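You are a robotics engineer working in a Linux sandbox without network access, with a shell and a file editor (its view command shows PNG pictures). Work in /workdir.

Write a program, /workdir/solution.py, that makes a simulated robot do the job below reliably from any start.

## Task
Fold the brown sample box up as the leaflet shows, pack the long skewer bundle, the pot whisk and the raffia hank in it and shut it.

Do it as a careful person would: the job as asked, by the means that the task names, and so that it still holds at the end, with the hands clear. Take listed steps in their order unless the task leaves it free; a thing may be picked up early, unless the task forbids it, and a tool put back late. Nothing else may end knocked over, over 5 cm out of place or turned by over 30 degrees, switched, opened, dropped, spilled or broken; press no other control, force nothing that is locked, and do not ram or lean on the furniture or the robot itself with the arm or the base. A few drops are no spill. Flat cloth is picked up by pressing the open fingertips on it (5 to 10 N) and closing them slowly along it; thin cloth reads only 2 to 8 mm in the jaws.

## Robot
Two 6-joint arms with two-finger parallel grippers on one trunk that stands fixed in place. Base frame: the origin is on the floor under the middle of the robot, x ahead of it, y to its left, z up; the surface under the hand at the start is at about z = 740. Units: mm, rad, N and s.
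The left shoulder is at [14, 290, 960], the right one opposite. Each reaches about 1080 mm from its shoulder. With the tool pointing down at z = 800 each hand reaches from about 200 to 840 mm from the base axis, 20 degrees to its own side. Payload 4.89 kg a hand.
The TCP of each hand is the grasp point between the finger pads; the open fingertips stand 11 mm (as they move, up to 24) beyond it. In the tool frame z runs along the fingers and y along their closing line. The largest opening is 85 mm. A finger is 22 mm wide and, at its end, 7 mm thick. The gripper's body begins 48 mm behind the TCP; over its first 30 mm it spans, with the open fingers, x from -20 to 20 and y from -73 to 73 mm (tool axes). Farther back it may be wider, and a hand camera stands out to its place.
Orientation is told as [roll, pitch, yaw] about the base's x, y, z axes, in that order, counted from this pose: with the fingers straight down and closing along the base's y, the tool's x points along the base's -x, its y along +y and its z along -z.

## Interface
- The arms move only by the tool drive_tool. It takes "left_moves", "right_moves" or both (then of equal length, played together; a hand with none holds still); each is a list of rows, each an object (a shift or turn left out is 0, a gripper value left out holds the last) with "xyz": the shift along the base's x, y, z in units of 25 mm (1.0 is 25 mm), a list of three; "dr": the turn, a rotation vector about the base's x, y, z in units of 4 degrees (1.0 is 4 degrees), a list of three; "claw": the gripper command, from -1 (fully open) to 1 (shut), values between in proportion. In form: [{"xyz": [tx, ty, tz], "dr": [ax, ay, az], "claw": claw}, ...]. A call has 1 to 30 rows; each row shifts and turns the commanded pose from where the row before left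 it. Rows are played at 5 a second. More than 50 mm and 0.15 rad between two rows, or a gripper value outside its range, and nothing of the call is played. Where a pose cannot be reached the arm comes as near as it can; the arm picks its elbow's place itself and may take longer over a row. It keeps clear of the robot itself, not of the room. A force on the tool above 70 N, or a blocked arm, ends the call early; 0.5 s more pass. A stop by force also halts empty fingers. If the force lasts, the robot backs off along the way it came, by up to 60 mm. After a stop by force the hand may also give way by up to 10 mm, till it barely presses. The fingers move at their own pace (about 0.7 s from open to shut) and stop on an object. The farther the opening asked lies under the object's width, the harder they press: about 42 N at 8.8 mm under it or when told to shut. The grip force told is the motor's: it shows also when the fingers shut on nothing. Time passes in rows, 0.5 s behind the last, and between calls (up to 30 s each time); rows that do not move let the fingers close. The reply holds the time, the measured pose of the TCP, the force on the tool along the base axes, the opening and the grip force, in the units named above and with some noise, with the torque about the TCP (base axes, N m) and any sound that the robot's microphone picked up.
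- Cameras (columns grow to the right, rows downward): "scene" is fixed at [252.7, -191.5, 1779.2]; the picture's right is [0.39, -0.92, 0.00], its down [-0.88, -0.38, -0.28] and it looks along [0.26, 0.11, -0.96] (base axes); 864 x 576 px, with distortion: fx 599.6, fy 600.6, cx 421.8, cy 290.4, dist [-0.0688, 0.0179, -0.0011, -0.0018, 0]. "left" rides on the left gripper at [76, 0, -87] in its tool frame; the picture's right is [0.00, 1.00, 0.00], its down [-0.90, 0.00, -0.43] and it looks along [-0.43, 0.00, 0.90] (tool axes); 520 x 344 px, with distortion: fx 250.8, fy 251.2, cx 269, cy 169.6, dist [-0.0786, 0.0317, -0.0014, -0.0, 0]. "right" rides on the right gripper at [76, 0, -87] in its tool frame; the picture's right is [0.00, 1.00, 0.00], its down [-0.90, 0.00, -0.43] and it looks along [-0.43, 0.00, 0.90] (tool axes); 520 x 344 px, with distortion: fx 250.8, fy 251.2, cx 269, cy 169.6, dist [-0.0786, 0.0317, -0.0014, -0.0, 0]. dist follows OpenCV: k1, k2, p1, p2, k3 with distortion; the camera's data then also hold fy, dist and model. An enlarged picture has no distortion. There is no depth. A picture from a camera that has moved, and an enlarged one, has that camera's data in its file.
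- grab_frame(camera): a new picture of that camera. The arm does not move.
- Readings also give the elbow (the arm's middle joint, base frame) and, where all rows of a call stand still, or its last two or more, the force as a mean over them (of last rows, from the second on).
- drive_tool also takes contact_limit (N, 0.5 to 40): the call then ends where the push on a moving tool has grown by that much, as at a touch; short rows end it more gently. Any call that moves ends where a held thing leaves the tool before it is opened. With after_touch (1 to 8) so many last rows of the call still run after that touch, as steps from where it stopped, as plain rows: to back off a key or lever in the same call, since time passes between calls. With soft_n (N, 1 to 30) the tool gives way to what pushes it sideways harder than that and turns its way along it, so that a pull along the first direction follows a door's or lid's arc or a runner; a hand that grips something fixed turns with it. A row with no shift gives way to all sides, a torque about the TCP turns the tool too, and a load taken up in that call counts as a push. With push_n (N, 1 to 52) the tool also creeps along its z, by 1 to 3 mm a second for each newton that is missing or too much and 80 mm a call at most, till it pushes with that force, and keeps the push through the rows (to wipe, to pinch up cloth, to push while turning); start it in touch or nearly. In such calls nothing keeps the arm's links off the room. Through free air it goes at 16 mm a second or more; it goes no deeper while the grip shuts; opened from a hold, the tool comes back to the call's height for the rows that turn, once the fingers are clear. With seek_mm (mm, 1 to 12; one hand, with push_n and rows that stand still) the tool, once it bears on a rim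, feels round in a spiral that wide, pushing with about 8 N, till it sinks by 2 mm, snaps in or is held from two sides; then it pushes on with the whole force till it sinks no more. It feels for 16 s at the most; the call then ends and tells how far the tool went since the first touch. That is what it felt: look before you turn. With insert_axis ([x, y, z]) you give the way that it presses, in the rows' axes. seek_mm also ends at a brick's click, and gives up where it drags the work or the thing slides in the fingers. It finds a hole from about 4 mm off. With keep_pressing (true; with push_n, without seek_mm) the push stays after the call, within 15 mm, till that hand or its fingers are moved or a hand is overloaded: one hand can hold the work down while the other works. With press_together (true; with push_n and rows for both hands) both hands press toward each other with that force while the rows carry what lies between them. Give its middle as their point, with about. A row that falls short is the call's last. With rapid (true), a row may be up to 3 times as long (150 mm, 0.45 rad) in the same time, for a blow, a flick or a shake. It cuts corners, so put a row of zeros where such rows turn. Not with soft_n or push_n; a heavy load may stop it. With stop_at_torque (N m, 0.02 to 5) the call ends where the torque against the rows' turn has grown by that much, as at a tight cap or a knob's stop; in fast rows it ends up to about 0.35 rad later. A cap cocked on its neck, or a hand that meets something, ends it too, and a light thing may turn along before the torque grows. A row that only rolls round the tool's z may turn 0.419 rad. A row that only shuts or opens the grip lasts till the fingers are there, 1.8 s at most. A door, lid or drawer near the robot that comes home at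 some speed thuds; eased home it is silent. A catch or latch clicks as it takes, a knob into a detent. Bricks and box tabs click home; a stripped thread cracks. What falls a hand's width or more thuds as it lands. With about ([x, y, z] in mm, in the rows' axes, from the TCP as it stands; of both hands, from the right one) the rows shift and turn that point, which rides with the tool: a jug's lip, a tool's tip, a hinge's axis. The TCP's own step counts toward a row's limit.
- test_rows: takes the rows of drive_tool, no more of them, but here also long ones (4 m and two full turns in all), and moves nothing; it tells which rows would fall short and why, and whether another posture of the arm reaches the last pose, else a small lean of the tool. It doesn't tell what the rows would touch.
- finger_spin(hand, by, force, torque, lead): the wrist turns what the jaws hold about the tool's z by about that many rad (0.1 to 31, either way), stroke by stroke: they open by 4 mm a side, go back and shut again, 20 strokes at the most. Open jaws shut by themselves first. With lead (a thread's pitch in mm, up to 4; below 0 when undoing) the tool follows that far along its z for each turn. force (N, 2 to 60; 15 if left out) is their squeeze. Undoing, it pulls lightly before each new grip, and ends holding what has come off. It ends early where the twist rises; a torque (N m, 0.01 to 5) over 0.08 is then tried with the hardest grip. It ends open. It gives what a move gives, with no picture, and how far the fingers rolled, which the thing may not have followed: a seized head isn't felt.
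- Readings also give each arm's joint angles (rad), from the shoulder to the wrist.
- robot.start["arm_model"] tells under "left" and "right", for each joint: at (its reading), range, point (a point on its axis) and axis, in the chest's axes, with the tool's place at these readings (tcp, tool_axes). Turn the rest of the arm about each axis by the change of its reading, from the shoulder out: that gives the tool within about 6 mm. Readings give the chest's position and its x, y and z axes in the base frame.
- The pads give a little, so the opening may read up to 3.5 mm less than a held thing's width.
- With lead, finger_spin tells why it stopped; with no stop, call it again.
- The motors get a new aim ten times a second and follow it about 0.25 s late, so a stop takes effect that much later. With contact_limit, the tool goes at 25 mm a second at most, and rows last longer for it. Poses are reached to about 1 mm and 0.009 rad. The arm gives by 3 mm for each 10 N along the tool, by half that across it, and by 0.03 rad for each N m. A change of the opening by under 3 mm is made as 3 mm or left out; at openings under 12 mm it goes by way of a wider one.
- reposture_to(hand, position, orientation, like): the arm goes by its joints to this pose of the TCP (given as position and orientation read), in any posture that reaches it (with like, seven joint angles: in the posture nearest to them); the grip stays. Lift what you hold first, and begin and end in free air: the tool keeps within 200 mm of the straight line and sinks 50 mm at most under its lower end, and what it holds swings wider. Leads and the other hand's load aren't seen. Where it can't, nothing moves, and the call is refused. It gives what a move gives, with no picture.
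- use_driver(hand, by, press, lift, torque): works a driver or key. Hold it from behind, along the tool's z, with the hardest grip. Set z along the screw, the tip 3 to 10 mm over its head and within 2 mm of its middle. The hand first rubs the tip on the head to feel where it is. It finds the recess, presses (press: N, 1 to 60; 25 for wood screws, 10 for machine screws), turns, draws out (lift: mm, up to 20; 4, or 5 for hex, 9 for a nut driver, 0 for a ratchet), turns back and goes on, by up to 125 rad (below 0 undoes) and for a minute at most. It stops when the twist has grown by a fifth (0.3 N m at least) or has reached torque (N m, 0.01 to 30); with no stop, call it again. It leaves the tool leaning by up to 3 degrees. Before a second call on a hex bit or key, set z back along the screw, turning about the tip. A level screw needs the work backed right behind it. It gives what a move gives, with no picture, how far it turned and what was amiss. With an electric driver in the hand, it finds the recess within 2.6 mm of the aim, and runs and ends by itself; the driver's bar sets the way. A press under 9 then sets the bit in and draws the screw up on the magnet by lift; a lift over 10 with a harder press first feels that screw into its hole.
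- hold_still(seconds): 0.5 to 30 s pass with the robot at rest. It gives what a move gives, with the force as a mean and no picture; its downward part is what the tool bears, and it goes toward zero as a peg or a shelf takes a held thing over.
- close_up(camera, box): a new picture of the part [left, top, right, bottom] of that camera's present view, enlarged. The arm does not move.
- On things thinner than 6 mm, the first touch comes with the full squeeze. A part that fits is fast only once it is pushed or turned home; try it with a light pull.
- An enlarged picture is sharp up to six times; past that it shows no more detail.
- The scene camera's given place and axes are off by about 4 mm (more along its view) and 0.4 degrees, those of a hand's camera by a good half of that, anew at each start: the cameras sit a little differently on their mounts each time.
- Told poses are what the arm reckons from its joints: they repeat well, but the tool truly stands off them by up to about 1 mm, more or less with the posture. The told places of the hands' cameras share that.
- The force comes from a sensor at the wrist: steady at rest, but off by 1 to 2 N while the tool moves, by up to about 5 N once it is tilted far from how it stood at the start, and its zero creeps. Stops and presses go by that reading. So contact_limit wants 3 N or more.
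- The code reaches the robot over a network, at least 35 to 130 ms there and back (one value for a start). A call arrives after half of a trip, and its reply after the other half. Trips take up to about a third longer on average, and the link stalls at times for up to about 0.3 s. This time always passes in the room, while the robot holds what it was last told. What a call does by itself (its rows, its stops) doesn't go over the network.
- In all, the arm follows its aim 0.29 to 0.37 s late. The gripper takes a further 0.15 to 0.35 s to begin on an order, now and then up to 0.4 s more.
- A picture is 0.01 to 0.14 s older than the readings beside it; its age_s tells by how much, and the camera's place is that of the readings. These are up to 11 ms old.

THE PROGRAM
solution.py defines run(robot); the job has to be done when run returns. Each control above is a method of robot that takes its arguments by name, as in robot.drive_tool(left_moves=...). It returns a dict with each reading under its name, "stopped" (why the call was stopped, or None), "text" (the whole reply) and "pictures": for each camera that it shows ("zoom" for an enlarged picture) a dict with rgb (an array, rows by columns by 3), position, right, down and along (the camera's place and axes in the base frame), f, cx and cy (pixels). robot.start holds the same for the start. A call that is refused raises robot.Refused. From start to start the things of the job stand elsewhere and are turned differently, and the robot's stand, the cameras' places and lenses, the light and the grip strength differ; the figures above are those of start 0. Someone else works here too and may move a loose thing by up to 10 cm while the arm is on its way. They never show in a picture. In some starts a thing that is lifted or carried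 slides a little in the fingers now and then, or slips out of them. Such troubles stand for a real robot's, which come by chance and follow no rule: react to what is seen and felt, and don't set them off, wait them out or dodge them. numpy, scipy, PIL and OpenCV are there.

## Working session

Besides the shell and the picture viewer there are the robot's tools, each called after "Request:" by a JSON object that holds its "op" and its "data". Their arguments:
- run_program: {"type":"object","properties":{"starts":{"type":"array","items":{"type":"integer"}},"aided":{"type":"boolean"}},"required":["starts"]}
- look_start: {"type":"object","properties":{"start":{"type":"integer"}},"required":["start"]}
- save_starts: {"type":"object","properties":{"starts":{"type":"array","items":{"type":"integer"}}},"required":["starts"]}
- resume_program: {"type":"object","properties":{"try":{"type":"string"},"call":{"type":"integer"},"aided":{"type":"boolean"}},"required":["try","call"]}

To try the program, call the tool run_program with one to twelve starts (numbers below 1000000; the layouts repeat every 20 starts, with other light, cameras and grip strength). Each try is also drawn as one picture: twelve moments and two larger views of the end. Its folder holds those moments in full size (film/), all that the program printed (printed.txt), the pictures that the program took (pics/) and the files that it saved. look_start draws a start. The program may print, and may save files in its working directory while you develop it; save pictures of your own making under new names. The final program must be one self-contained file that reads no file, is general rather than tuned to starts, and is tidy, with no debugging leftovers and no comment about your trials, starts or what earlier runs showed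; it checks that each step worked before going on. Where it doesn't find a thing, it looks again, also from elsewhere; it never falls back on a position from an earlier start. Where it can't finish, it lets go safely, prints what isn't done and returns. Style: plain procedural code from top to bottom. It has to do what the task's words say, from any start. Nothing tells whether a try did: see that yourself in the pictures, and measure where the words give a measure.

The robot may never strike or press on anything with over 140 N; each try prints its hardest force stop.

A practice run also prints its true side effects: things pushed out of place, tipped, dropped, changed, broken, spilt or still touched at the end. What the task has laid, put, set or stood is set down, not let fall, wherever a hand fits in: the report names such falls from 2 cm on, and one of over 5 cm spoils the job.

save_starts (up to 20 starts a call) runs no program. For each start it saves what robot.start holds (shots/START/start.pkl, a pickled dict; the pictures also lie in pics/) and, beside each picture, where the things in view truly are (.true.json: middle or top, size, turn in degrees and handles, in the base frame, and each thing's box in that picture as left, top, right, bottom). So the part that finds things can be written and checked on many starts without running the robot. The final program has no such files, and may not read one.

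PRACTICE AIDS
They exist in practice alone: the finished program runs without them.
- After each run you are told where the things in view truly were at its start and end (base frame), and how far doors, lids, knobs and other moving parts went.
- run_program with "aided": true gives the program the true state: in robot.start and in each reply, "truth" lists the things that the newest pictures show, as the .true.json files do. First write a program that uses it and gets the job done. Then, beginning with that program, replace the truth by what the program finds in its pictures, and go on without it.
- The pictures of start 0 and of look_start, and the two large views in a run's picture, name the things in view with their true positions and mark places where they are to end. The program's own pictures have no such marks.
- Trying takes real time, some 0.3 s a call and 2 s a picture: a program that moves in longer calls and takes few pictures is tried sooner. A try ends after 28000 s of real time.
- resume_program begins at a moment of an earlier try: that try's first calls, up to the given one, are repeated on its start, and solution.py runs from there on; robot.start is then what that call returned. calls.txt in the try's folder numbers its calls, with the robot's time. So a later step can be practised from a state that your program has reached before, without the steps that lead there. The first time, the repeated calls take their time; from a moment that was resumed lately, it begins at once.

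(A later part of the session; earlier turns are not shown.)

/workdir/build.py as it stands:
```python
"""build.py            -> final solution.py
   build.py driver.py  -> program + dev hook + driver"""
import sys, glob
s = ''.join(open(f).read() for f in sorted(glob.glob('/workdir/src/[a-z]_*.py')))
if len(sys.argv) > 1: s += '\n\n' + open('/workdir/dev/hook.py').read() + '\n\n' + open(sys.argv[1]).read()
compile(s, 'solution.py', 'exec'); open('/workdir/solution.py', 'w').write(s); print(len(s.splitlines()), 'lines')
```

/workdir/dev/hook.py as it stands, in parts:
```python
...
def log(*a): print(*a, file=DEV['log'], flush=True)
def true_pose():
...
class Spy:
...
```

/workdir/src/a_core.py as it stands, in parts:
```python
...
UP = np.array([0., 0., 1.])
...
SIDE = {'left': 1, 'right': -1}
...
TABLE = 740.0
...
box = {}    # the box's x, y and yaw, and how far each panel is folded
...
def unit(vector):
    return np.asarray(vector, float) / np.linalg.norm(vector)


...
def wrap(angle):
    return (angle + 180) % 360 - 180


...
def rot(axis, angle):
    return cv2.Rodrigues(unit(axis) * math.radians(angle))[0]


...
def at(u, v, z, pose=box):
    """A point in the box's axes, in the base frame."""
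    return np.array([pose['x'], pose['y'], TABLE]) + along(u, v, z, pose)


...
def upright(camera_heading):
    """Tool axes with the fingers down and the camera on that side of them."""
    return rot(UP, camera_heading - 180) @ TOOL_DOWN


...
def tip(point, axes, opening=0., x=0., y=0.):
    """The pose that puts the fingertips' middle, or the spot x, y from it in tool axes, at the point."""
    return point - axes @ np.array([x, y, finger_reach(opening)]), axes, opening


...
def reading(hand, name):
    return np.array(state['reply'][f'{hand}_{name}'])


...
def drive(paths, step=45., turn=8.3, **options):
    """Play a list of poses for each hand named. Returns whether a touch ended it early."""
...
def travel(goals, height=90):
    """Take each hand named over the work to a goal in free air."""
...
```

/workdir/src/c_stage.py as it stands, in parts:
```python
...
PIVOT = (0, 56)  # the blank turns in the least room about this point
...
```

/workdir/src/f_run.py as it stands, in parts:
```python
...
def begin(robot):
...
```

```bash
cd /workdir
for s in 101 102 109 104 118; do echo == $s; awk '/checkpoint 7/{p=1} /checkpoint 8/{p=0} /checkpoint 10/{p=1} p' runs/049_start$s/log.txt | grep -E "fold_over|FLA=.*\(|shut_lid|_move|horn|move:" | cut -c1-150 | awk -v s=$s 's==101 || s==109 || !/horn|move:/'; done
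```

```text
== 101
  [196] LOCATE True 1.00 at 516.0,146.8,-1.1 err -0.8,-0.7,-0.2 FLA=-2(0)
[201] fold_over:635 L(1.0,203.4,24.0) F(2,6,-3) w71.3 |d 0.7,0.2,0.0 FLA=83
[202] fold_over:638 L(0.8,202.2,17.9) F(-0,5,2) w30.4 |d 0.7,0.2,0.0 FLA=141
[203] fold_over:640 L(0.4,243.4,46.1) F(1,0,-1) w29.5 |d 0.7,0.2,0.0 FLA=79
  [205] LOCATE True 1.00 at 515.1,146.5,-1.2 err -1.6,-0.5,-0.2 FLA=81(79)
[296] shut_lid:1027 L(0.4,63.3,94.8) F(-0,4,0) w0.0/34N |d 0.2,0.3,0.4 BW=91 LID=14
     horn F [-1. -2. 19.] at [  0.3 -69.   40.1]
[297] shut_lid:1027 L(0.5,49.0,89.9) F(2,4,0) w0.0/34N |d 0.6,0.3,0.2 FBE=95 LID=28
     horn F [-1. -2. 19.] at [  0.4 -69.   40. ]
[298] shut_lid:1027 L(0.3,36.5,81.6) F(1,4,0) w0.0/34N |d 0.6,0.3,0.2 NBE=96 LID=43
     horn F [-1. -1. 20.] at [  0.4 -68.9  40. ]
[299] shut_lid:1027 L(0.7,28.9,73.3) F(1,3,1) w0.0/34N |d 0.6,0.3,0.2 LID=53
     horn F [-1. -2. 19.] at [  0.4 -68.9  40. ]
[300] shut_lid:1027 L(0.4,23.5,65.0) F(2,4,4) w0.0/34N |d 0.6,0.3,0.2 LID=63
     horn F [-0. -3. 19.] at [  0.4 -69.1  40. ]
[301] shut_lid:1027 L(0.1,11.5,61.3) F(0,5,3) w0.0/34N |d 0.6,0.3,0.2 NBE=100 LID=70 FLA=94
     horn F [-0. -3. 20.] at [  0.5 -69.3  40.2]
[302] shut_lid:1027 L(0.0,0.4,57.2) F(1,4,3) w0.0/34N |d 0.6,0.3,0.2 LID=76 FLA=100
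     horn F [-1. -3. 20.] at [  0.6 -69.3  40.3]
[303] shut_lid:1027 L(0.0,-1.7,50.7) F(-0,5,8) w0.0/34N |d 0.6,0.3,0.2 LID=82 FLA=102
     horn F [-0. -3. 19.] at [  0.5 -69.3  40.3]
[304] shut_lid:1028 R(-1.0,-94.7,53.1) F(1,-0,-0) w0.0/35N |d 0.9,0.3,0.4 NBE=98 LID=85 FLA=94
[305] shut_lid:1030 R(-9.5,-220.0,279.7) F(1,0,0) w85.3 |d 0.9,0.3,0.4 NBE=94
[306] shut_lid:1033 L(0.6,-2.7,40.9) F(1,0,7) w0.0/34N |d 0.9,0.3,0.4 NBE=92 FBE=91 LID=92 FLA=88
[307] shut_lid:1035 L(0.3,-2.7,68.8) F(1,0,-1) w0.0/24N |d 0.9,0.3,0.4 NBE=89 FBE=89 BW=86 LID=90
== 102
  [196] LOCATE True 1.00 at 519.4,153.2,-0.1 err 0.7,0.4,0.8 FLA=-3(0)
[202] fold_over:635 L(-0.3,203.8,23.6) F(-1,6,-0) w69.6 |d -0.4,-0.4,-0.8 FLA=82
[203] fold_over:638 L(-0.6,202.5,17.7) F(-3,3,5) w30.4 |d -0.1,-0.4,-0.8 FLA=139
[204] fold_over:640 L(-0.5,244.0,45.8) F(-0,0,-0) w30.0 |d -0.1,-0.4,-0.8 FLA=78
  [206] LOCATE True 1.00 at 519.4,153.5,-0.1 err 0.1,0.7,0.7 FLA=81(78)
[297] shut_lid:1027 L(0.5,63.0,95.7) F(0,5,1) w0.0/35N |d 1.0,-1.5,-0.6 BW=91 LID=12
[298] shut_lid:1027 L(1.0,49.0,90.5) F(1,5,2) w0.0/35N |d 1.0,-1.5,-0.6 NBE=97 LID=26
[299] shut_lid:1027 L(0.9,35.8,81.5) F(2,5,3) w0.0/35N |d 1.0,-1.5,-0.6 LID=41
[300] shut_lid:1027 L(1.1,28.7,73.9) F(2,4,4) w0.0/35N |d 1.0,-1.5,-0.6 LID=52
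[301] shut_lid:1027 L(1.2,23.4,65.6) F(0,5,5) w0.0/34N |d 1.0,-1.5,-0.6 FBE=98 LID=61
[302] shut_lid:1027 L(1.1,12.2,62.2) F(1,8,6) w0.0/35N |d 1.3,-2.5,-0.8 FBE=112 LID=67 FLA=96
[303] shut_lid:1027 L(1.4,2.1,58.6) F(1,8,7) w0.0/35N |d 1.3,-2.5,-0.8 LID=73 FLA=105
[304] shut_lid:1027 L(1.1,-0.5,51.9) F(-0,9,11) w0.0/35N |d 1.3,-2.5,-0.8 LID=80 FLA=110
[305] shut_lid:1028 R(-1.3,-95.0,52.1) F(-1,0,-1) w0.0/36N |d 1.3,-3.5,-0.8 FBE=105 LID=84 FLA=95
[306] shut_lid:1030 R(-10.4,-220.9,280.4) F(-0,-0,-1) w85.1 |d 1.4,-3.8,-0.7 NBE=100 FBE=100
[307] shut_lid:1033 L(1.0,-2.9,41.3) F(-0,1,8) w0.0/35N |d 1.4,-3.8,-0.7 NBE=96 FBE=95 LID=92 FLA=88
[308] shut_lid:1035 L(1.4,-2.8,68.9) F(1,2,1) w0.0/36N |d 1.4,-3.8,-0.7 NBE=89 FBE=89 BW=86 LID=89
== 109
  [218] LOCATE True 1.00 at 509.6,143.2,-0.7 err -2.0,0.2,0.1 FLA=-3(0)
[223] fold_over:635 L(2.3,205.8,23.8) F(-1,5,-3) w70.5 |d 2.0,-0.2,-0.1 FLA=76
[224] fold_over:638 L(4.0,204.7,19.0) F(-1,2,5) w30.7 |d 2.0,-0.2,-0.1 FLA=132
[225] fold_over:640 L(2.6,246.4,46.4) F(-0,-1,-0) w30.4 |d 2.0,-0.2,-0.1 FLA=74
  [228] LOCATE True 1.00 at 509.6,143.9,-0.7 err -1.9,0.9,0.0 FLA=77(74)
[319] shut_lid:1027 L(0.8,62.9,96.1) F(1,2,1) w0.0/26N |d 3.0,-0.8,0.1 BW=91 LID=12
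     horn F [-1. -2. 21.] at [  0.1 -68.2  40.5]
[320] shut_lid:1027 L(0.6,48.5,90.3) F(2,2,2) w0.0/26N |d 3.0,-0.8,0.1 NBE=95 LID=27
     horn F [-2. -1. 21.] at [  0.1 -68.   40.5]
[321] shut_lid:1027 L(0.6,35.5,81.3) F(1,1,3) w0.0/26N |d 3.0,-0.8,0.1 LID=42
     horn F [-1. -2. 21.] at [  0.1 -68.   40.5]
[322] shut_lid:1027 L(0.4,28.6,73.6) F(2,0,2) w0.0/26N |d 3.0,-0.8,0.1 LID=53
     horn F [-2. -1. 21.] at [  0.1 -68.   40.5]
[323] shut_lid:1027 L(0.4,23.6,66.1) F(-1,2,5) w0.0/26N |d 3.0,-0.8,0.1 LID=61
     horn F [-2. -3. 20.] at [  0.1 -68.2  40.5]
[324] shut_lid:1027 L(1.3,11.8,62.1) F(0,5,5) w0.0/26N |d 3.3,-1.8,-0.1 NBE=112 LID=67 FLA=97
     horn F [-1. -5. 20.] at [  0.4 -69.1  40.6]
[325] shut_lid:1027 L(1.1,1.7,59.3) F(1,5,6) w0.0/26N |d 3.3,-1.8,-0.1 LID=72 FLA=105
     horn F [-1. -4. 20.] at [  0.4 -69.   40.6]
[326] shut_lid:1027 L(1.1,-1.1,51.8) F(-0,5,10) w0.0/26N |d 3.3,-1.8,-0.1 NBE=110 LID=80 FLA=111
     horn F [-1. -5. 20.] at [  0.4 -69.1  40.6]
[327] shut_lid:1028 R(-1.2,-93.3,52.3) F(-1,1,-1) w0.0/29N |d 3.0,-2.8,0.1 NBE=100 LID=84 FLA=95
[328] shut_lid:1030 R(-10.5,-220.4,280.2) F(0,0,-0) w85.3 |d 3.1,-2.8,0.0 NBE=95 FBE=94
[329] shut_lid:1033 L(0.3,-3.0,41.2) F(-1,-1,7) w0.0/26N |d 3.1,-2.8,0.0 NBE=93 FBE=91 LID=93 FLA=88
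[330] shut_lid:1035 L(0.0,-3.1,69.3) F(1,-1,-0) w0.0/26N |d 3.1,-2.8,0.0 NBE=89 BW=86
== 104
  [285] LOCATE True 1.00 at 471.4,131.8,1.2 err -0.9,1.8,0.2 FLA=-3(0)
[290] fold_over:635 L(-0.1,203.0,24.5) F(-1,5,-2) w69.9 |d 0.9,-1.8,-0.2 FLA=81
[291] fold_over:638 L(-0.1,202.0,19.1) F(-1,2,6) w30.3 |d 0.9,-1.8,-0.2 FLA=136
[292] fold_over:640 L(-0.2,243.8,46.8) F(-0,0,0) w30.3 |d 0.9,-1.8,-0.2 FLA=76
  [294] LOCATE True 1.00 at 471.3,131.8,1.2 err -1.0,1.7,0.2 FLA=78(76)
[386] shut_lid:1027 L(0.3,63.0,94.1) F(-0,3,1) w0.0/32N |d 1.0,-1.6,-0.2 BW=91 LID=13
[387] shut_lid:1027 L(0.4,48.4,89.2) F(-1,3,1) w0.0/32N |d 1.0,-1.6,-0.2 NBE=95 LID=28
[388] shut_lid:1027 L(0.3,35.5,80.2) F(-1,3,2) w0.0/32N |d 1.0,-1.6,-0.2 LID=43
[389] shut_lid:1027 L(0.5,28.5,72.6) F(-1,2,2) w0.0/32N |d 1.0,-1.6,-0.2 LID=53
[390] shut_lid:1027 L(0.4,23.8,65.7) F(-3,7,9) w0.0/32N |d 1.0,-1.6,-0.2 LID=61
[391] shut_lid:1027 L(0.9,12.2,61.0) F(-1,7,6) w0.0/32N |d 1.6,-4.6,-0.4 NBE=114 LID=67 FLA=102
[392] shut_lid:1027 L(0.7,1.5,57.4) F(-1,5,5) w0.0/32N |d 1.6,-4.6,-0.4 NBE=112 LID=74 FLA=110
[393] shut_lid:1027 L(0.5,-0.3,53.0) F(-5,10,15) w0.0/32N |d 1.6,-4.6,-0.4 LID=78 FLA=114
[394] shut_lid:1028 R(-1.4,-94.6,53.4) F(0,1,-0) w0.0/34N |d 2.0,-6.6,-0.2 NBE=102 FBE=102 LID=85 FLA=94
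[395] shut_lid:1030 R(-10.2,-220.7,280.2) F(0,0,-0) w85.1 |d 1.8,-6.4,-0.3 NBE=97 FBE=97
[396] shut_lid:1033 L(0.9,-3.3,41.3) F(-3,1,9) w0.0/32N |d 1.8,-6.4,-0.3 NBE=93 FBE=93 LID=92 FLA=88
[397] shut_lid:1035 L(0.5,-3.1,67.8) F(-1,-0,-0) w0.0/32N |d 1.8,-6.4,-0.3 NBE=89 FBE=89 BW=86 LID=90
== 118
  [223] LOCATE True 1.00 at 465.9,176.7,-1.3 err 1.3,2.0,-0.2 FLA=-4(0)
[228] fold_over:635 L(0.8,203.8,23.9) F(-2,5,-3) w69.4 |d -1.3,-2.0,0.2 FLA=80
[229] fold_over:638 L(1.0,202.8,19.3) F(-2,3,5) w30.1 |d -1.0,-2.0,0.1 FLA=134
[230] fold_over:640 L(0.0,244.6,46.8) F(-1,0,-1) w30.1 |d -1.0,-2.0,0.1 FLA=75
  [232] LOCATE True 1.00 at 465.7,177.5,-1.4 err 0.8,2.7,-0.2 FLA=77(75)
[350] shut_lid:1027 L(-0.3,63.3,95.0) F(-2,4,-0) w0.0/32N |d -1.0,-4.5,0.5 BW=91 LID=10
[351] shut_lid:1027 L(0.1,48.4,90.1) F(-0,4,2) w0.0/32N |d -1.0,-4.5,0.5 FBE=99 LID=25
[352] shut_lid:1027 L(-0.2,35.8,80.9) F(-1,3,2) w0.0/32N |d -1.0,-4.5,0.5 LID=40
[353] shut_lid:1027 L(-0.1,28.5,73.4) F(0,3,2) w0.0/32N |d -1.0,-4.5,0.5 LID=51
[354] shut_lid:1027 L(0.0,24.8,68.0) F(-4,8,12) w0.0/32N |d -1.0,-4.5,0.5 LID=57
[355] shut_lid:1027 L(-0.3,11.8,61.3) F(-1,7,5) w0.0/32N |d -0.6,-5.5,0.3 FBE=112 LID=67 FLA=101
[356] shut_lid:1027 L(-0.5,1.6,58.2) F(-1,7,6) w0.0/32N |d -0.6,-5.5,0.3 NBE=112 LID=72 FLA=110
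[357] shut_lid:1027 L(-0.4,-0.4,53.0) F(-3,9,14) w0.0/32N |d -0.6,-5.5,0.3 LID=78 FLA=114
[358] shut_lid:1028 R(-1.5,-95.3,54.1) F(-0,1,-0) w0.0/34N |d -0.6,-6.5,-0.2 NBE=105 FBE=105 LID=84 FLA=95
[359] shut_lid:1030 R(-10.1,-221.1,279.7) F(-0,0,0) w84.8 |d -0.5,-6.3,-0.2 NBE=100 FBE=99
[360] shut_lid:1033 L(-0.1,-2.5,41.2) F(-2,1,6) w0.0/32N |d -0.5,-6.3,-0.2 NBE=97 FBE=94 LID=92 FLA=88
[361] shut_lid:1035 L(-0.3,-3.1,68.8) F(-1,1,-1) w0.0/34N |d -0.5,-6.3,-0.2 NBE=89 FBE=89 BW=86 LID=91
```

```bash
cd /workdir && for s in 101 102 103 104 105 109 118; do echo == $s; awk '/checkpoint 0/{print; exit} {print}' runs/049_start$s/log.txt | grep -E "slide_blank.* L\([-0-9.]+,[-0-9.]+,-?[0-9]\.[0-9]\)|TROUBLE|checkpoint|stopped.*limit" | grep -v feel_table | sed -E 's/w0.0\/[0-9]+N//g; s/the force on the tool//; s/slide_blank://' | cut -c1-190; done
```

```text
== 101
[24] 542 L(-153.6,126.5,0.0) F(-0,-0,2)  R(130.5,-129.7,0.0) F(1,-0,4)  |d -0.6,2.0,0.4 
[25] 546 L(-230.7,91.0,-0.1) F(2,0,3)  R(27.5,-147.5,0.1) F(3,0,4)  |d -6.4,95.0,-0.3 
[26] 546 L(-342.8,60.3,-0.1) F(2,0,3)  R(-85.0,-178.2,0.4) F(2,1,3)  |d -12.0,212.0,-0.4 
[27] 546 L(-364.2,-10.1,-0.3) F(-0,2,2)  R(-26.5,-107.3,0.3) F(-1,-2,4)  |d -12.0,196.2,26.5 
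[28] 546 L(-343.9,-80.9,0.1) F(-1,2,2)  R(0.5,-4.4,0.3) F(1,-2,3)  |d 1.0,173.4,54.7 
[29] 546 L(-291.9,-133.1,0.0) F(-3,1,3)  R(-24.8,99.2,0.2) F(0,-2,3)  |d 22.6,158.4,83.5 
[30] 546 L(-248.2,-161.3,-0.1) F(0,0,-1)  R(-64.7,160.9,0.4) F(-1,-0,1)  |d 39.2,155.0,101.7 
== checkpoint 0 call 35 t=116.7
== 102
[24] 542 L(-154.5,127.3,0.2) F(0,0,1)  R(131.0,-131.2,0.0) F(1,-0,2)  |d 2.1,1.3,-0.5 
[25] 546 L(-233.5,144.5,0.4) F(0,0,-0)  R(26.2,-95.5,-0.2) F(1,0,2)  |d 29.1,92.3,-0.5 
[26] 546 L(-277.8,100.7,0.2) F(0,1,0)  R(50.1,-31.1,-0.2) F(0,0,-0)  |d 43.3,104.3,20.5 
[27] 546 L(-264.3,27.2,0.3) F(-0,1,0)  R(87.7,68.5,-0.1) F(0,-0,0)  |d 59.1,82.3,48.7 
[28] 546 L(-216.7,-29.8,0.2) F(-1,1,0)  R(72.9,174.6,-0.1) F(-0,-1,0)  |d 83.1,69.9,77.5 
[29] 546 L(-191.4,-57.0,1.5) F(-0,1,-0)  R(52.4,222.9,1.5) F(-0,-1,0)  |d 95.5,68.9,90.5 
== checkpoint 0 call 34 t=110.0
== 103
[24] 542 L(-153.9,127.4,0.1) F(-0,-0,3)  R(153.9,128.5,0.2) F(-0,0,2)  |d 1.3,1.0,-0.4 
[25] 546 L(-223.5,74.1,0.2) F(2,0,3)  R(50.1,75.1,0.0) F(0,1,0)  |d -2.8,92.8,0.5 
[26] 546 L(-259.7,-22.7,0.3) F(0,2,3)  R(-30.3,126.6,0.2) F(0,-0,0)  |d -12.4,99.8,30.9 
[27] 546 L(-204.8,-119.2,0.4) F(-2,1,4)  R(-138.4,147.1,0.2) F(1,1,1)  |d 2.5,59.6,73.7 
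[28] 546 L(-200.7,-133.0,1.4) F(0,-0,-0)  R(-153.0,154.1,1.3) F(-0,-0,0)  |d 4.7,56.3,77.7 
[38] 542 L(-153.5,127.4,0.6) F(0,-0,0)  R(129.1,-130.1,0.2) F(-0,0,0)  |d 1.1,1.0,-0.4 
[39] 546 L(-141.3,75.6,1.0) F(-0,0,1)  R(180.5,-62.0,0.4) F(0,-0,0)  |d 24.9,-6.2,19.4 
[40] 546 L(-147.3,27.7,3.2) F(1,0,2)  R(217.6,-2.9,2.2) F(-0,0,-0)  |d 35.5,-4.0,36.3 
[49] 542 L(-152.2,125.7,0.6) F(-0,-0,0)  R(129.4,-130.1,1.1) F(-0,-0,0)  |d 1.5,1.0,-0.2 
[50] 546 L(-134.1,114.3,2.8) F(0,0,-0)  R(138.2,-128.4,2.5) F(-0,0,-0)  |d 8.7,-5.6,0.8 
== checkpoint 0 call 54 t=146.4
== 104
[24] 542 L(130.6,-130.7,0.5) F(1,-0,3)  R(-153.7,126.7,0.2) F(-0,0,3)  |d 0.4,0.6,-0.3 
[25] 546 L(127.2,-127.2,0.8) F(0,-0,0)  R(-147.3,123.5,0.4) F(-1,-0,-1)  |d 0.4,0.6,-0.3  // stopped in row 4 (left hand):  passed its limit at 70 N (the readings
[34] 542 L(130.3,-131.1,0.6) F(1,-0,6)  R(-154.8,127.3,0.1) F(0,0,4)  |d 0.3,0.4,-0.4 
[35] 546 L(121.7,-123.3,0.7) F(-0,-0,1)  R(-137.2,117.0,0.1) F(-1,-1,0)  |d 0.1,2.4,0.3  // stopped in row 7 (left hand):  passed its limit at 70 N (the readings
[44] 542 L(131.0,-130.4,0.8) F(1,-1,-0)  R(-153.8,127.6,0.7) F(-0,0,0)  |d 0.2,0.9,-0.2  // stopped in row 6 (left hand):  passed its limit at 70 N (the readings
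TROUBLE stopped in row 6 (left hand):  passed its limit at 70 N (the readings are from after the stop); the commanded pose is now the measured one
[70] 542 L(131.2,-131.1,0.5) F(1,-1,7)  R(-153.4,127.5,0.0) F(-0,-0,1)  |d 0.3,0.7,-0.1 
[71] 546 L(123.3,-123.4,0.6) F(-1,0,1)  R(-139.1,120.1,0.2) F(-1,-1,-0)  |d 0.3,0.7,-0.1  // stopped in row 6 (left hand):  passed its limit at 70 N (the readings
[80] 542 L(131.0,-131.9,0.4) F(1,-0,6)  R(-153.6,128.2,-0.1) F(-1,-0,2)  |d 0.2,0.8,-0.1 
[81] 546 L(124.8,-125.5,0.5) F(-0,-0,0)  R(-141.7,121.7,0.3) F(0,0,-1)  |d 0.2,0.8,-0.1  // stopped in row 6 (left hand):  passed its limit at 70 N (the readings
[90] 542 L(131.0,-131.0,0.4) F(1,-1,5)  R(-154.2,128.7,0.0) F(0,0,5)  |d 0.2,1.0,-0.2 
[91] 546 L(124.2,-124.3,0.5) F(2,-0,3)  R(-140.6,122.4,0.0) F(-1,-1,-0)  |d 0.2,1.0,-0.2  // stopped in row 6 (left hand):  passed its limit at 70 N (the readings
[100] 542 L(130.2,-131.4,0.5) F(1,-0,-0)  R(-154.9,126.8,0.1) F(-1,-0,0)  |d 0.1,0.7,-0.1 
[101] 546 L(116.5,-219.7,0.9) F(0,0,0)  R(-142.5,20.5,0.3) F(-1,-0,0)  |d 37.1,85.7,1.7 
[102] 546 L(92.9,-325.0,0.7) F(1,-0,-0)  R(-140.5,-61.1,2.8) F(-3,-2,7)  |d 77.3,165.9,-4.0 
[103] 546 L(-13.4,-351.3,0.6) F(1,-0,1)  R(-86.6,-7.1,2.6) F(-3,-1,8)  |d 99.3,150.3,-32.3 
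[104] 546 L(-119.2,-322.5,0.4) F(0,-0,0)  R(-11.7,13.5,2.8) F(-3,-1,7)  |d 109.7,123.7,-60.9 
[105] 546 L(-174.8,-285.1,2.1) F(0,-0,-0)  R(37.9,15.9,3.0) F(-0,-1,3)  |d 103.9,99.9,-77.3 
[114] 542 L(153.8,126.2,0.3) F(-0,1,3)  R(-129.8,-131.9,0.0) F(-1,1,3)  |d 0.2,-1.0,-0.1 
[115] 546 L(167.1,62.8,0.5) F(0,3,4)  R(-156.9,-76.4,0.0) F(1,-2,2)  |d 3.6,0.8,-19.1 
[116] 546 L(154.2,-15.6,0.1) F(1,2,4)  R(-196.5,27.1,-0.3) F(1,-1,2)  |d -12.2,-20.6,-49.2 
[117] 546 L(98.9,-96.9,0.2) F(1,1,1)  R(-172.6,131.0,-0.1) F(-2,-2,3)  |d -28.8,-32.8,-82.1 
[118] 546 L(104.3,-104.6,1.2) F(-0,-0,0)  R(-177.0,135.5,1.1) F(0,0,-0)  |d -28.8,-32.8,-82.1 
== checkpoint 0 call 122 t=306.3
== 105
[24] 542 L(154.0,128.0,-0.1) F(-0,1,2)  R(-130.9,-130.8,0.2) F(0,0,0)  |d -1.5,-1.5,0.2 
[25] 546 L(228.4,145.4,-0.1) F(-1,2,2)  R(-33.5,-92.5,0.3) F(-0,-0,-0)  |d 84.7,33.5,-0.3 
[26] 546 L(239.8,142.6,0.8) F(-0,-0,-1)  R(-46.1,-90.5,1.6) F(-0,0,0)  |d 82.3,33.7,-2.5 
== checkpoint 0 call 30 t=79.6
== 109
[24] 542 L(-130.3,-130.3,-0.0) F(1,-0,4)  R(154.6,128.7,0.3) F(1,0,4)  |d 1.1,0.1,0.1 
[25] 546 L(-168.3,-208.1,0.2) F(1,2,3)  R(90.9,33.4,0.2) F(1,2,3)  |d 16.3,90.7,-1.7 
[26] 546 L(-184.9,-299.4,0.1) F(-2,1,4)  R(39.2,-25.3,0.1) F(1,-2,3)  |d 23.9,174.3,6.2 
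[27] 546 L(-77.0,-321.1,-0.1) F(-2,-1,4)  R(-16.3,26.0,0.3) F(3,-1,3)  |d 3.9,157.3,35.4 
[28] 546 L(27.8,-288.5,0.1) F(-2,-1,3)  R(-91.5,44.1,0.3) F(1,-0,2)  |d -3.3,132.7,65.1 
[29] 546 L(76.4,-255.4,1.4) F(-0,0,-0)  R(-135.7,46.8,0.5) F(1,-0,-1)  |d -1.7,118.9,80.3 
[39] 542 L(-152.6,128.1,-0.0) F(0,-0,0)  R(128.6,-132.0,0.1) F(0,-1,0)  |d 0.6,-0.1,-0.1 
[40] 546 L(-154.2,60.2,0.3) F(0,0,0)  R(172.3,-68.5,0.2) F(-1,-0,-0)  |d 3.4,-15.3,21.0 
[41] 546 L(-139.2,-13.7,0.0) F(-0,-1,2)  R(207.6,32.1,0.2) F(-1,0,-1)  |d 21.4,-33.1,50.1 
[42] 546 L(-92.3,-68.6,2.6) F(-3,2,9)  R(190.7,137.1,0.3) F(0,-1,-1)  |d 48.0,-39.1,77.8 
[43] 546 L(-95.2,-78.4,2.7) F(1,1,3)  R(194.9,144.1,1.9) F(0,-1,-1)  |d 41.6,-36.7,78.7 
[52] 542 L(-152.6,127.4,0.2) F(-0,-0,1)  R(129.4,-129.5,0.4) F(-0,0,-1)  |d 1.4,0.0,0.3 
[53] 546 L(-137.3,113.3,2.4) F(0,0,-0)  R(138.4,-127.4,2.5) F(-1,-0,-1)  |d 7.4,-5.4,0.6 
== checkpoint 0 call 57 t=170.0
== 118
[24] 542 L(-154.2,127.1,-0.2) F(0,-0,0)  R(130.8,-133.3,0.4) F(-1,0,3)  |d -1.5,-0.4,0.2 
[25] 546 L(-147.2,123.3,0.0) F(1,0,0)  R(126.1,-129.9,0.1) F(-0,1,-1)  |d -1.5,-0.4,0.2  // stopped in row 4 (left hand):  passed its limit at 70 N (the readings
[34] 542 L(-154.4,127.1,0.1) F(0,0,-0)  R(131.7,-132.3,-0.0) F(-1,1,0)  |d -1.8,-0.4,0.2 
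[35] 546 L(-148.7,123.8,0.0) F(-13,-4,35)  R(127.6,-128.9,1.0) F(-1,0,0)  |d -1.8,-0.4,0.2  // stopped in row 4 (left hand):  passed its limit at 70 N (the readings
[44] 542 L(-152.9,127.9,-0.1) F(-4,-0,10)  R(130.3,-129.8,0.1) F(-1,-1,3)  |d -1.9,-0.4,0.2 
[45] 546 L(-123.0,175.4,-0.1) F(-0,0,-1)  R(134.7,-63.3,0.2) F(-1,1,2)  |d 31.3,50.8,0.5  // stopped in row 23 (left hand):  passed its limit at 70 N (the reading
[54] 542 L(-153.9,126.8,-0.1) F(-0,0,-0)  R(130.1,-132.0,0.3) F(-0,0,0)  |d -1.9,-0.7,0.1 
[55] 546 L(-139.2,87.8,-0.2) F(-0,1,-1)  R(180.9,-61.9,0.3) F(-0,-0,-0)  |d 27.7,7.7,17.1 
[56] 546 L(-147.9,89.2,1.1) F(0,1,-0)  R(186.4,-64.7,1.4) F(-1,1,-0)  |d 27.7,7.7,17.1 
== checkpoint 0 call 60 t=141.3
```

```bash
cd /workdir && awk '/checkpoint 6/{p=1} p' runs/049_start105/log.txt | cut -c1-330 | head -14; echo; awk '/checkpoint 9/{p=1} /checkpoint 10/{p=0} p' runs/049_start118/log.txt | grep -E "SPOT|TROUBLE|seek|stopped" | cut -c1-170; cat dev/d_reach.py; cat runs/047_start36/printed.txt | cut -c1-200 | head -30;  cat runs/047_start36/log.txt | cut -c1-200 | head -50
```

```text
== checkpoint 6 call 171 t=445.8
[172] hover:437 L(62.4,194.9,54.7) F(1,-0,1) w0.0/18N R(-9.8,-219.7,280.3) F(-0,0,-0) w84.8 |d -2.6,-1.7,0.3 
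  [173] LOCATE True 0.99 at 465.8,211.9,0.1 err -0.8,0.7,-0.0 
[174] hold_down:592 L(63.0,194.5,8.0) F(0,-0,2) w0.0/14N |d 0.8,-0.4,0.0 
[175] keep_pressing:579 L(62.8,194.6,7.4) F(-4,-5,40) w0.0/14N |d 0.8,-0.4,0.0 
[176] look:427 R(-1.8,132.8,281.5) F(0,-0,0) w84.8 |d 0.8,-0.4,0.0  // right hand out of reach, approached as far as the arm can: row 11 (row 11: joint 3 at its 
[177] look:427 R(-1.6,133.4,280.8) F(0,-0,0) w84.8 |d 0.8,-0.4,0.0  // right hand out of reach, approached as far as the arm can: row 2 (row 2: joint 3 at its en
TROUBLE a hand cannot get to where it is needed
[178] withdraw:1078 L(61.3,194.6,216.8) F(0,-0,1) w0.0/18N |d 0.5,-0.4,-0.0 
[179] withdraw:1078 R(-1.4,132.4,289.8) F(-0,1,-0) w84.8 |d 0.5,-0.4,-0.0  // right hand out of reach, approached as far as the arm can: row 2 (row 2: joint 3 at its en
[180] hover:437 L(62.0,194.2,54.1) F(0,0,1) w0.0/18N R(-10.2,-219.8,279.8) F(0,1,-0) w84.8 |d 0.5,-0.4,-0.0 
  [181] LOCATE True 0.99 at 466.0,211.6,0.2 err -0.3,0.1,0.1 
[182] hold_down:592 L(62.1,194.9,7.9) F(0,-1,3) w0.0/14N |d 0.3,-0.1,-0.1 
[183] keep_pressing:579 L(61.9,194.7,7.3) F(-1,-6,42) w0.0/14N |d 0.3,-0.1,-0.1 

[257] seek_good:927 R(-67.2,-447.8,381.3) F(-0,1,-0) w85.1 |d -0.9,-1.1,0.5 
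  [258] SPOT skewer bundle uv [ -44. -393.] a -125 err 0,1,0 z15 tilt0
  [260] SPOT skewer bundle uv [ -44. -392.] a -125 err 1,2,0 z15 tilt0
  [269] SPOT skewer bundle uv [  3. -34.] a -180 err 7,0,0 z63 tilt1
[271] set_down:965 R(-3.5,-33.8,5.7) F(-0,0,1) w22.7/42N |d -1.1,-1.3,0.3  // stopped in row 13 (right hand): the force on the tool changed by as much as was asked; the
  [276] SPOT skewer bundle uv [ -5. -33.] a -180 err 2,1,0 z15 tilt0
[277] seek_good:927 R(-67.6,-447.4,382.3) F(-0,0,0) w85.1 |d -0.8,-1.0,0.4 
  [278] SPOT pot whisk None MISSED [458.0, -253.0, 753.0]
[279] seek_good:927 R(-54.3,-206.7,381.6) F(-1,-1,0) w85.1 |d -0.9,-1.0,0.3 
  [280] SPOT pot whisk uv [   3. -424.] a 56 err -1,4,1 z13 tilt0
  [282] SPOT pot whisk uv [   5. -427.] a 55 err 1,1,0 z13 tilt0
  [291] SPOT pot whisk uv [3. 1.] a 1 err 5,2,1 z60 tilt0
[293] set_down:965 R(-3.1,-0.7,6.7) F(-1,0,2) w22.1/42N |d -0.9,-1.3,0.3  // stopped in row 13 (right hand): the force on the tool changed by as much as was asked; the
  [298] SPOT skewer bundle uv [ -5. -48.] a 179 err 3,0,0 z15 tilt51
  [298] SPOT pot whisk uv [-2. -0.] a 0 err 3,0,0 z12 tilt0
  [300] SPOT skewer bundle uv [ -5. -48.] a 179 err 3,0,0 z15 tilt51
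[302] pick:954 R(-4.0,-48.3,40.8) F(-0,-1,2) w31.4 |d -1.1,-1.4,0.3  // stopped in row 9 (right hand): the force on the tool changed by as much as was asked; the 
  [308] SPOT skewer bundle uv [ -6. -43.] a 180 err 2,0,0 z15 tilt20
  [308] SPOT pot whisk uv [-2. -2.] a -0 err 3,1,-1 z12 tilt0
[309] seek_good:927 R(-67.5,-446.6,381.6) F(-1,1,0) w85.1 |d -1.0,-4.2,0.4 
  [310] SPOT raffia hank uv [  55. -459.] a -124 err 0,1,0 z13 tilt0
  [312] SPOT raffia hank uv [  56. -459.] a -124 err 1,1,0 z13 tilt0
  [321] SPOT raffia hank uv [ 5. 38.] a -179 err 8,-0,0 z61 tilt0
[323] set_down:965 R(-5.7,37.7,5.6) F(-1,0,1) w28.2/41N |d -1.2,-4.2,0.5  // stopped in row 13 (right hand): the force on the tool changed by as much as was asked; the
  [328] SPOT skewer bundle uv [ -5. -42.] a 180 err 2,1,0 z15 tilt20
  [328] SPOT pot whisk None MISSED [460.0, 171.0, 752.0]
  [328] SPOT raffia hank uv [-6. 37.] a 180 err 1,-1,-1 z12 tilt0
[329] seek_good:927 R(-66.6,-446.3,381.9) F(-0,0,-0) w85.1 |d -0.7,-4.3,0.4 
[331] seek_good:927 R(-53.8,-206.1,382.1) F(0,-1,0) w85.1 |d -0.7,-4.5,0.5 
  [332] SPOT pot whisk None MISSED [460.0, 171.0, 752.0]
[333] seek_good:927 R(77.6,-623.0,322.2) F(-1,0,0) w85.1 |d -0.4,-4.5,0.6 
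[335] seek_good:927 R(99.8,-321.6,301.6) F(-0,-0,0) w85.1 |d -0.4,-4.5,0.6 
  [336] SPOT pot whisk None MISSED [460.0, 171.0, 752.0]
[337] seek_good:927 R(-27.2,-425.2,231.8) F(-0,1,-0) w85.1 |d -0.4,-4.5,0.6 
TROUBLE the pot whisk cannot be found
  [343] SPOT skewer bundle uv [ -5. -42.] a 180 err 3,1,0 z15 tilt20
  [343] SPOT pot whisk uv [-2. -3.] a -0 err 3,0,-1 z12 tilt0
  [343] SPOT raffia hank uv [-6. 37.] a -179 err 2,-1,0 z12 tilt0
def rows_to(hand, goal):
    p, R, w = state[hand]
    return [{'xyz': ((goal[0] - p) / 25).tolist(), 'dr': (np.degrees(Rotation.from_matrix(goal[1] @ R.T).as_rotvec()) / 4).tolist()}]
def run(robot):
    begin(robot)
    box.update(x=437.6, y=126.4, yaw=-2.6)
    axes = orient(own_side('right'), (0, -28))
    pad = pad_poses((-107, 181), (-1, 0), (0, 1))
    travel({'right': resting(at(62, 155, 45), axes), 'left': pad(-37, 70)}, 200)
    print(reading('left', 'joint angles'), reading('left', 'elbow'))
    print({k: (np.round(v, 0).tolist() if not isinstance(v, (dict, list, str)) else v) for k, v in robot.start['arm_model']['left'].items()} if isinstance(robot.start['arm_model']['left'], dict) else robot.start['arm_model']['left'])
    first = True
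    for y in (86, 126, 166, 206):
        out = []
        for x in (400, 420, 437, 455, 470, 490):
            box.update(x=x, y=y)
            pad = pad_poses((-107, 181), (-1, 0), (0, 1))
            t = robot.test_rows(left_moves=rows_to('left', pad(-40, -8)))['text']
            if first and 'meet' in t: print(t); first = False
            out.append('X' if 'meet' in t or 'short' in t.split('\n')[0] and 'no row' not in t else 'ok')
        print(y, out, t[:200])
[-0.1 -0.2  0.   2.7  2.6  1.6 -1.7] [ -33.1  403.  1373.8]
{'at': [0.45029, 0.33179, 0.0, 1.46974, 1.8017, 1.5701, 0.45012], 'range': [[-2.96706, 2.96706], [-1.65806, 1.95477], [0.0, 0.0], [0.03491, 2.86234], [-1.15192, 4.76475], [-2.96706, 2.96706], [-3.0543
left hand would fall short: row 1 (row 1: the arm would meet the robot's body; short by 54.0 mm and 0.0 rad; no clear posture reaches the last pose from here; it does with the tool turned by [0.017, 0
86 ['X', 'X', 'ok', 'ok', 'ok', 'ok'] every row is in reach
126 ['X', 'X', 'X', 'ok', 'ok', 'ok'] every row is in reach
166 ['X', 'X', 'X', 'X', 'ok', 'ok'] every row is in reach
206 ['X', 'X', 'X', 'X', 'ok', 'ok'] every row is in reach
```

```bash
cd /workdir && cat > dev/d_drag.py <<'E'
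def sync():
    t = true_pose(); box.update(x=t[0], y=t[1], yaw=t[2])
def run(robot):
    begin(Spy(robot)); sync()
    p0 = at(*PIVOT, 0); log('pivot', p0)
    goal = np.array([480., 200, TABLE]); d = unit(goal - p0) if np.linalg.norm(goal - p0) > 60 else np.array([0, 1., 0])
    tests = [(0.8, 5, d * 60, 0), (0.8, 15, d * 60, 0), (2.0, 5, np.array([0, -60., 0]), 0), (2.0, 15, np.array([0, 60., 0]), 0), (-1.5, 15, np.array([-50, 0., 0]), 0), (0.8, 8, np.array([50, 0., 0]), 0), (0.8, 8, 0 * d, 30), (0.8, 8, 0 * d, -30)]
    for z, step, shift, turn in tests:
        sync(); start = at(*PIVOT, 0); yaw = box['yaw']
        def pair(share, z):
            line = -10 + turn * (share - 0.5)
            return {h: tip(start + shift * share + rot(UP, line) @ (0, 85 * s, z), upright(line + 90 * s)) for h, s in SIDE.items()}
        def play(ps, **o): return drive({h: [p[h] for p in ps] for h in SIDE}, **o)
        try:
            travel(pair(0, 12), 15); play([pair(0, z)], step=2.5)
            play([pair(s, z) for s in np.linspace(0, 1, 4)[1:]], step=step, turn=step * 0.67)
            F = [np.round(reading(h, 'contact_force')) for h in SIDE]
            play([pair(1, 15)], step=6)
        except Trouble as e: log('TROUBLE', e); F = None
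        sync(); m = at(*PIVOT, 0) - start
        log(f'RES z={z} step={step} asked {shift[:2].round()} {turn} got {m[:2].round()} {wrap(box["yaw"] - yaw):.1f} F {F}')
E
python3 build.py dev/d_drag.py
```

```text
1228 lines
```

Request:
{"op": "run_program", "data": {"starts": [104,118,101], "aided": true}}

```text
start 104: the program ran to its end; ended at 59 s after 32 calls; force stops 0; side effects: none; picture: runs/050_start104/film.png
truly, at the start (base frame, mm): brown sample box middle [397.0, 58.0, 741.0], turned 159.0 degrees; long skewer bundle middle [495.0, -413.0, 755.0], turned 41.0 degrees; brown sample box inside top [397.0, 57.0, 743.0], turned 159.0 degrees; pot whisk middle [456.0, -367.0, 753.0], turned 41.0 degrees; raffia hank middle [416.0, -322.0, 753.0], turned 41.0 degrees; brown sample box left front ear middle [551.0, 96.0, 741.0], turned to 0.0 degrees (shut 90.0, open 0.0); brown sample box left side middle [520.0, 12.0, 741.0], turned to 0.0 degrees (shut 90.0, open 0.0); leaflet middle [795.0, -19.0, 873.0], turned -91.0 degrees; brown sample box front wall middle [428.0, 141.0, 741.0], turned to -0.0 degrees (shut 90.0, open 0.0); brown sample box wall top middle [436.0, 162.0, 741.0], turned to -0.0 degrees (shut 90.0, open 0.0); brown sample box left back ear middle [489.0, -69.0, 741.0], turned to 0.0 degrees (shut 90.0, open 0.0); brown sample box inner wall middle [444.0, 182.0, 741.0], turned to 0.0 degrees (shut 90.0, open 0.0); goods tray middle [455.0, -368.0, 746.0], turned 41.0 degrees; brown sample box back wall middle [366.0, -24.0, 741.0], turned to -0.0 degrees (shut 90.0, open 0.0); brown sample box left lid wing middle [450.0, -147.0, 741.0], turned to 0.0 degrees (shut 90.0, open 0.0); napkin middle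 [745.0, -400.0, 767.0], its own corners [[744.0, -437.0, 740.0], [794.0, -398.0, 741.0], [712.0, -273.0, 749.0], [644.0, -382.0, 740.0]], 22% lying open
truly, at the end (base frame, mm): brown sample box middle [420.0, 131.0, 742.0], turned 158.0 degrees; long skewer bundle middle [495.0, -413.0, 755.0], turned 41.0 degrees; brown sample box inside top [420.0, 130.0, 743.0], turned 158.0 degrees; pot whisk middle [456.0, -367.0, 753.0], turned 41.0 degrees; raffia hank middle [416.0, -322.0, 753.0], turned 41.0 degrees; brown sample box lid middle [356.0, -27.0, 741.0], turned to 0.0 degrees (shut 90.0, open 0.0); brown sample box back wall middle [387.0, 50.0, 742.0], turned to -0.0 degrees (shut 90.0, open 0.0); brown sample box front wall middle [454.0, 213.0, 742.0], turned to 0.0 degrees (shut 90.0, open 0.0); brown sample box wall top middle [462.0, 234.0, 742.0], turned to -0.0 degrees (shut 90.0, open 0.0); brown sample box inner wall middle [471.0, 254.0, 742.0], turned to -0.0 degrees (shut 90.0, open 0.0); brown sample box lid flap middle [326.0, -100.0, 742.0], turned to 0.0 degrees (shut 90.0, open 0.0); brown sample box right lid wing middle [243.0, 16.0, 742.0], turned to 0.1 degrees (shut 90.0, open 0.0); brown sample box left side middle [541.0, 82.0, 742.0], turned to 0.0 degrees (shut 90.0, open 0.0); brown sample box left lid wing middle [467.0, -75.0, 742.0], turned to 0.1 degrees (shut 90.0, open 0.0); brown sample box right back ear middle [267.0, 100.0, 742.0], turned to 0.0 degrees (shut 90.0, open 0.0); brown sample box left front ear middle [575.0, 165.0, 742.0], turned to 0.0 degrees (shut 90.0, open 0.0)
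truly, parts that move: brown sample box left front ear turns from 90 (shut) to 0 (open) degrees: 0 at the start, 0 to 0 on the way, 0 at the end; brown sample box left side turns from 90 (shut) to 0 (open) degrees: 0 at the start, 0 to 0 on the way, 0 at the end; brown sample box front wall turns from 90 (shut) to 0 (open) degrees: -0 at the start, -0 to -0 on the way, 0 at the end; brown sample box wall top turns from 90 (shut) to 0 (open) degrees: -0 at the start, -0 to -0 on the way, -0 at the end; brown sample box left back ear turns from 90 (shut) to 0 (open) degrees: 0 at the start, 0 to 0 on the way, 0 at the end; brown sample box inner wall turns from 90 (shut) to 0 (open) degrees: 0 at the start, 0 to 0 on the way, -0 at the end; brown sample box back wall turns from 90 (shut) to 0 (open) degrees: -0 at the start, -0 to -0 on the way, -0 at the end; brown sample box left lid wing turns from 90 (shut) to 0 (open) degrees: 0 at the start, 0 to 0.1 on the way, 0.1 at the end

start 118: the program ran to its end; ended at 61 s after 32 calls; force stops 0; side effects: none; picture: runs/050_start118/film.png
truly, at the start (base frame, mm): brown sample box middle [403.0, 112.0, 741.0], turned -18.0 degrees; long skewer bundle middle [410.0, -217.0, 755.0], turned -126.0 degrees; brown sample box inside top [404.0, 113.0, 743.0], turned -18.0 degrees; pot whisk middle [458.0, -253.0, 753.0], turned -126.0 degrees; raffia hank middle [507.0, -287.0, 753.0], turned -126.0 degrees; napkin middle [745.0, -350.0, 767.0], its own corners [[744.0, -387.0, 740.0], [794.0, -348.0, 741.0], [712.0, -224.0, 749.0], [644.0, -332.0, 740.0]], 22% lying open; brown sample box right lid wing middle [573.0, 239.0, 741.0], turned to 0.0 degrees (shut 90.0, open 0.0); brown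 sample box right back ear middle [554.0, 154.0, 741.0], turned to 0.0 degrees (shut 90.0, open 0.0); brown sample box right side middle [527.0, 71.0, 741.0], turned to 0.0 degrees (shut 90.0, open 0.0); brown sample box lid middle [457.0, 274.0, 741.0], turned to 0.0 degrees (shut 90.0, open 0.0); brown sample box back wall middle [431.0, 196.0, 741.0], turned to -0.0 degrees (shut 90.0, open 0.0); leaflet middle [771.0, 16.0, 873.0], turned -94.0 degrees; brown sample box lid flap middle [482.0, 349.0, 741.0], turned to 0.0 degrees (shut 90.0, open 0.0); pink t-shirt middle [767.0, 351.0, 772.0], its own corners (two of the hem, then the upper outer ends) [[846.0, 355.0, 741.0], [774.0, 347.0, 741.0], [718.0, 449.0, 741.0], [822.0, 274.0, 741.0]], the middle of its top edge [683.0, 373.0, 745.0], 21% lying open; brown sample box right front ear middle [499.0, -14.0, 741.0], turned to 0.0 degrees (shut 90.0, open 0.0); goods tray middle [458.0, -252.0, 746.0], turned -126.0 degrees
truly, at the end (base frame, mm): brown sample box middle [467.0, 147.0, 742.0], turned -13.0 degrees; long skewer bundle middle [410.0, -217.0, 755.0], turned -126.0 degrees; brown sample box inside top [467.0, 149.0, 743.0], turned -13.0 degrees; pot whisk middle [458.0, -253.0, 753.0], turned -126.0 degrees; brown sample box lid middle [504.0, 314.0, 741.0], turned to 0.0 degrees (shut 90.0, open 0.0); brown sample box back wall middle [486.0, 233.0, 742.0], turned to -0.0 degrees (shut 90.0, open 0.0); brown sample box front wall middle [448.0, 61.0, 742.0], turned to 0.0 degrees (shut 90.0, open 0.0); brown sample box wall top middle [443.0, 39.0, 742.0], turned to -0.0 degrees (shut 90.0, open 0.0); brown sample box right lid wing middle [623.0, 290.0, 742.0], turned to 0.1 degrees (shut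 90.0, open 0.0); brown sample box inner wall middle [438.0, 18.0, 742.0], turned to -0.0 degrees (shut 90.0, open 0.0); brown sample box right back ear middle [613.0, 204.0, 742.0], turned to 0.0 degrees (shut 90.0, open 0.0); brown sample box lid flap middle [521.0, 391.0, 742.0], turned to 0.1 degrees (shut 90.0, open 0.0); brown sample box left side middle [340.0, 175.0, 742.0], turned to 0.0 degrees (shut 90.0, open 0.0); brown sample box right side middle [595.0, 119.0, 742.0], turned to 0.0 degrees (shut 90.0, open 0.0); brown sample box left front ear middle [320.0, 88.0, 742.0], turned to 0.0 degrees (shut 90.0, open 0.0); brown sample box right front ear middle [575.0, 32.0, 742.0], turned to 0.0 degrees (shut 90.0, open 0.0)
truly, parts that move: brown sample box right lid wing turns from 90 (shut) to 0 (open) degrees: 0 at the start, 0 to 0.1 on the way, 0.1 at the end; brown sample box right back ear turns from 90 (shut) to 0 (open) degrees: 0 at the start, 0 to 0 on the way, 0 at the end; brown sample box right side turns from 90 (shut) to 0 (open) degrees: 0 at the start, 0 to 0 on the way, 0 at the end; brown sample box lid turns from 90 (shut) to 0 (open) degrees: 0 at the start, 0 to 0 on the way, 0 at the end; brown sample box back wall turns from 90 (shut) to 0 (open) degrees: -0 at the start, -0 to -0 on the way, -0 at the end; brown sample box lid flap turns from 90 (shut) to 0 (open) degrees: 0 at the start, 0 to 0.1 on the way, 0.1 at the end; brown sample box right front ear turns from 90 (shut) to 0 (open) degrees: 0 at the start, 0 to 0 on the way, 0 at the end; brown sample box front wall turns from 90 (shut) to 0 (open) degrees: -0 at the start, -0 to -0 on the way, 0 at the end

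start 101: the program ran to its end; ended at 60 s after 32 calls; force stops 0; side effects: none; picture: runs/050_start101/film.png
truly, at the start (base frame, mm): brown sample box middle [476.0, -7.0, 741.0], turned -102.0 degrees; long skewer bundle middle [530.0, -279.0, 755.0], turned -164.0 degrees; brown sample box inside top [478.0, -7.0, 743.0], turned -102.0 degrees; pot whisk middle [545.0, -337.0, 753.0], turned -164.0 degrees; raffia hank middle [563.0, -395.0, 753.0], turned -164.0 degrees; goods tray middle [546.0, -337.0, 746.0], turned -164.0 degrees; brown sample box back wall middle [563.0, -26.0, 741.0], turned to -0.0 degrees (shut 90.0, open 0.0); brown sample box lid middle [644.0, -44.0, 741.0], turned to 0.0 degrees (shut 90.0, open 0.0); brown sample box left back ear middle [590.0, 102.0, 741.0], turned to 0.0 degrees (shut 90.0, open 0.0); brown sample box left lid wing middle [672.0, 74.0, 741.0], turned to 0.0 degrees (shut 90.0, open 0.0); brown sample box left side middle [504.0, 121.0, 741.0], turned to 0.0 degrees (shut 90.0, open 0.0); brown sample box right back ear middle [534.0, -153.0, 741.0], turned to 0.0 degrees (shut 90.0, open 0.0); brown sample box lid flap middle [721.0, -60.0, 741.0], turned to 0.0 degrees (shut 90.0, open 0.0); brown sample box right lid wing middle [620.0, -162.0, 741.0], turned to 0.0 degrees (shut 90.0, open 0.0); brown sample box front wall middle [390.0, 12.0, 741.0], turned to -0.0 degrees (shut 90.0, open 0.0); brown sample box right side middle [448.0, -135.0, 741.0], turned to 0.0 degrees (shut 90.0, open 0.0)
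truly, at the end (base frame, mm): brown sample box middle [455.0, 96.0, 742.0], turned -103.0 degrees; long skewer bundle middle [530.0, -279.0, 755.0], turned -164.0 degrees; brown sample box inside top [456.0, 95.0, 743.0], turned -103.0 degrees; pot whisk middle [545.0, -337.0, 753.0], turned -164.0 degrees; raffia hank middle [563.0, -395.0, 753.0], turned -164.0 degrees; brown sample box left back ear middle [569.0, 204.0, 742.0], turned to 0.2 degrees (shut 90.0, open 0.0); brown sample box right side middle [426.0, -32.0, 742.0], turned to 0.0 degrees (shut 90.0, open 0.0); brown sample box right back ear middle [511.0, -51.0, 742.0], turned to 0.1 degrees (shut 90.0, open 0.0); brown sample box back wall middle [541.0, 76.0, 741.0], turned to -0.0 degrees (shut 90.0, open 0.0); brown sample box left side middle [483.0, 223.0, 742.0], turned to 0.1 degrees (shut 90.0, open 0.0); brown sample box left lid wing middle [651.0, 176.0, 742.0], turned to 0.0 degrees (shut 90.0, open 0.0); brown sample box lid middle [622.0, 58.0, 742.0], turned to 0.0 degrees (shut 90.0, open 0.0); brown sample box right front ear middle [339.0, -12.0, 742.0], turned to 0.0 degrees (shut 90.0, open 0.0); brown sample box right lid wing middle [598.0, -60.0, 742.0], turned to 0.0 degrees (shut 90.0, open 0.0); brown sample box front wall middle [369.0, 115.0, 742.0], turned to 0.0 degrees (shut 90.0, open 0.0); brown sample box wall top middle [347.0, 120.0, 742.0], turned to -0.0 degrees (shut 90.0, open 0.0)
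truly, parts that move: brown sample box back wall turns from 90 (shut) to 0 (open) degrees: -0 at the start, -0 to -0 on the way, -0 at the end; brown sample box lid turns from 90 (shut) to 0 (open) degrees: 0 at the start, 0 to 0 on the way, 0 at the end; brown sample box left back ear turns from 90 (shut) to 0 (open) degrees: 0 at the start, 0 to 0.2 on the way, 0.2 at the end; brown sample box left lid wing turns from 90 (shut) to 0 (open) degrees: 0 at the start, 0 to 0 on the way, 0 at the end; brown sample box left side turns from 90 (shut) to 0 (open) degrees: 0 at the start, 0 to 0.1 on the way, 0.1 at the end; brown sample box right back ear turns from 90 (shut) to 0 (open) degrees: 0 at the start, 0 to 0.1 on the way, 0.1 at the end; brown sample box lid flap turns from 90 (shut) to 0 (open) degrees: 0 at the start, 0 to 0 on the way, 0 at the end; brown sample box right lid wing turns from 90 (shut) to 0 (open) degrees: 0 at the start, 0 to 0 on the way, 0 at the end
```

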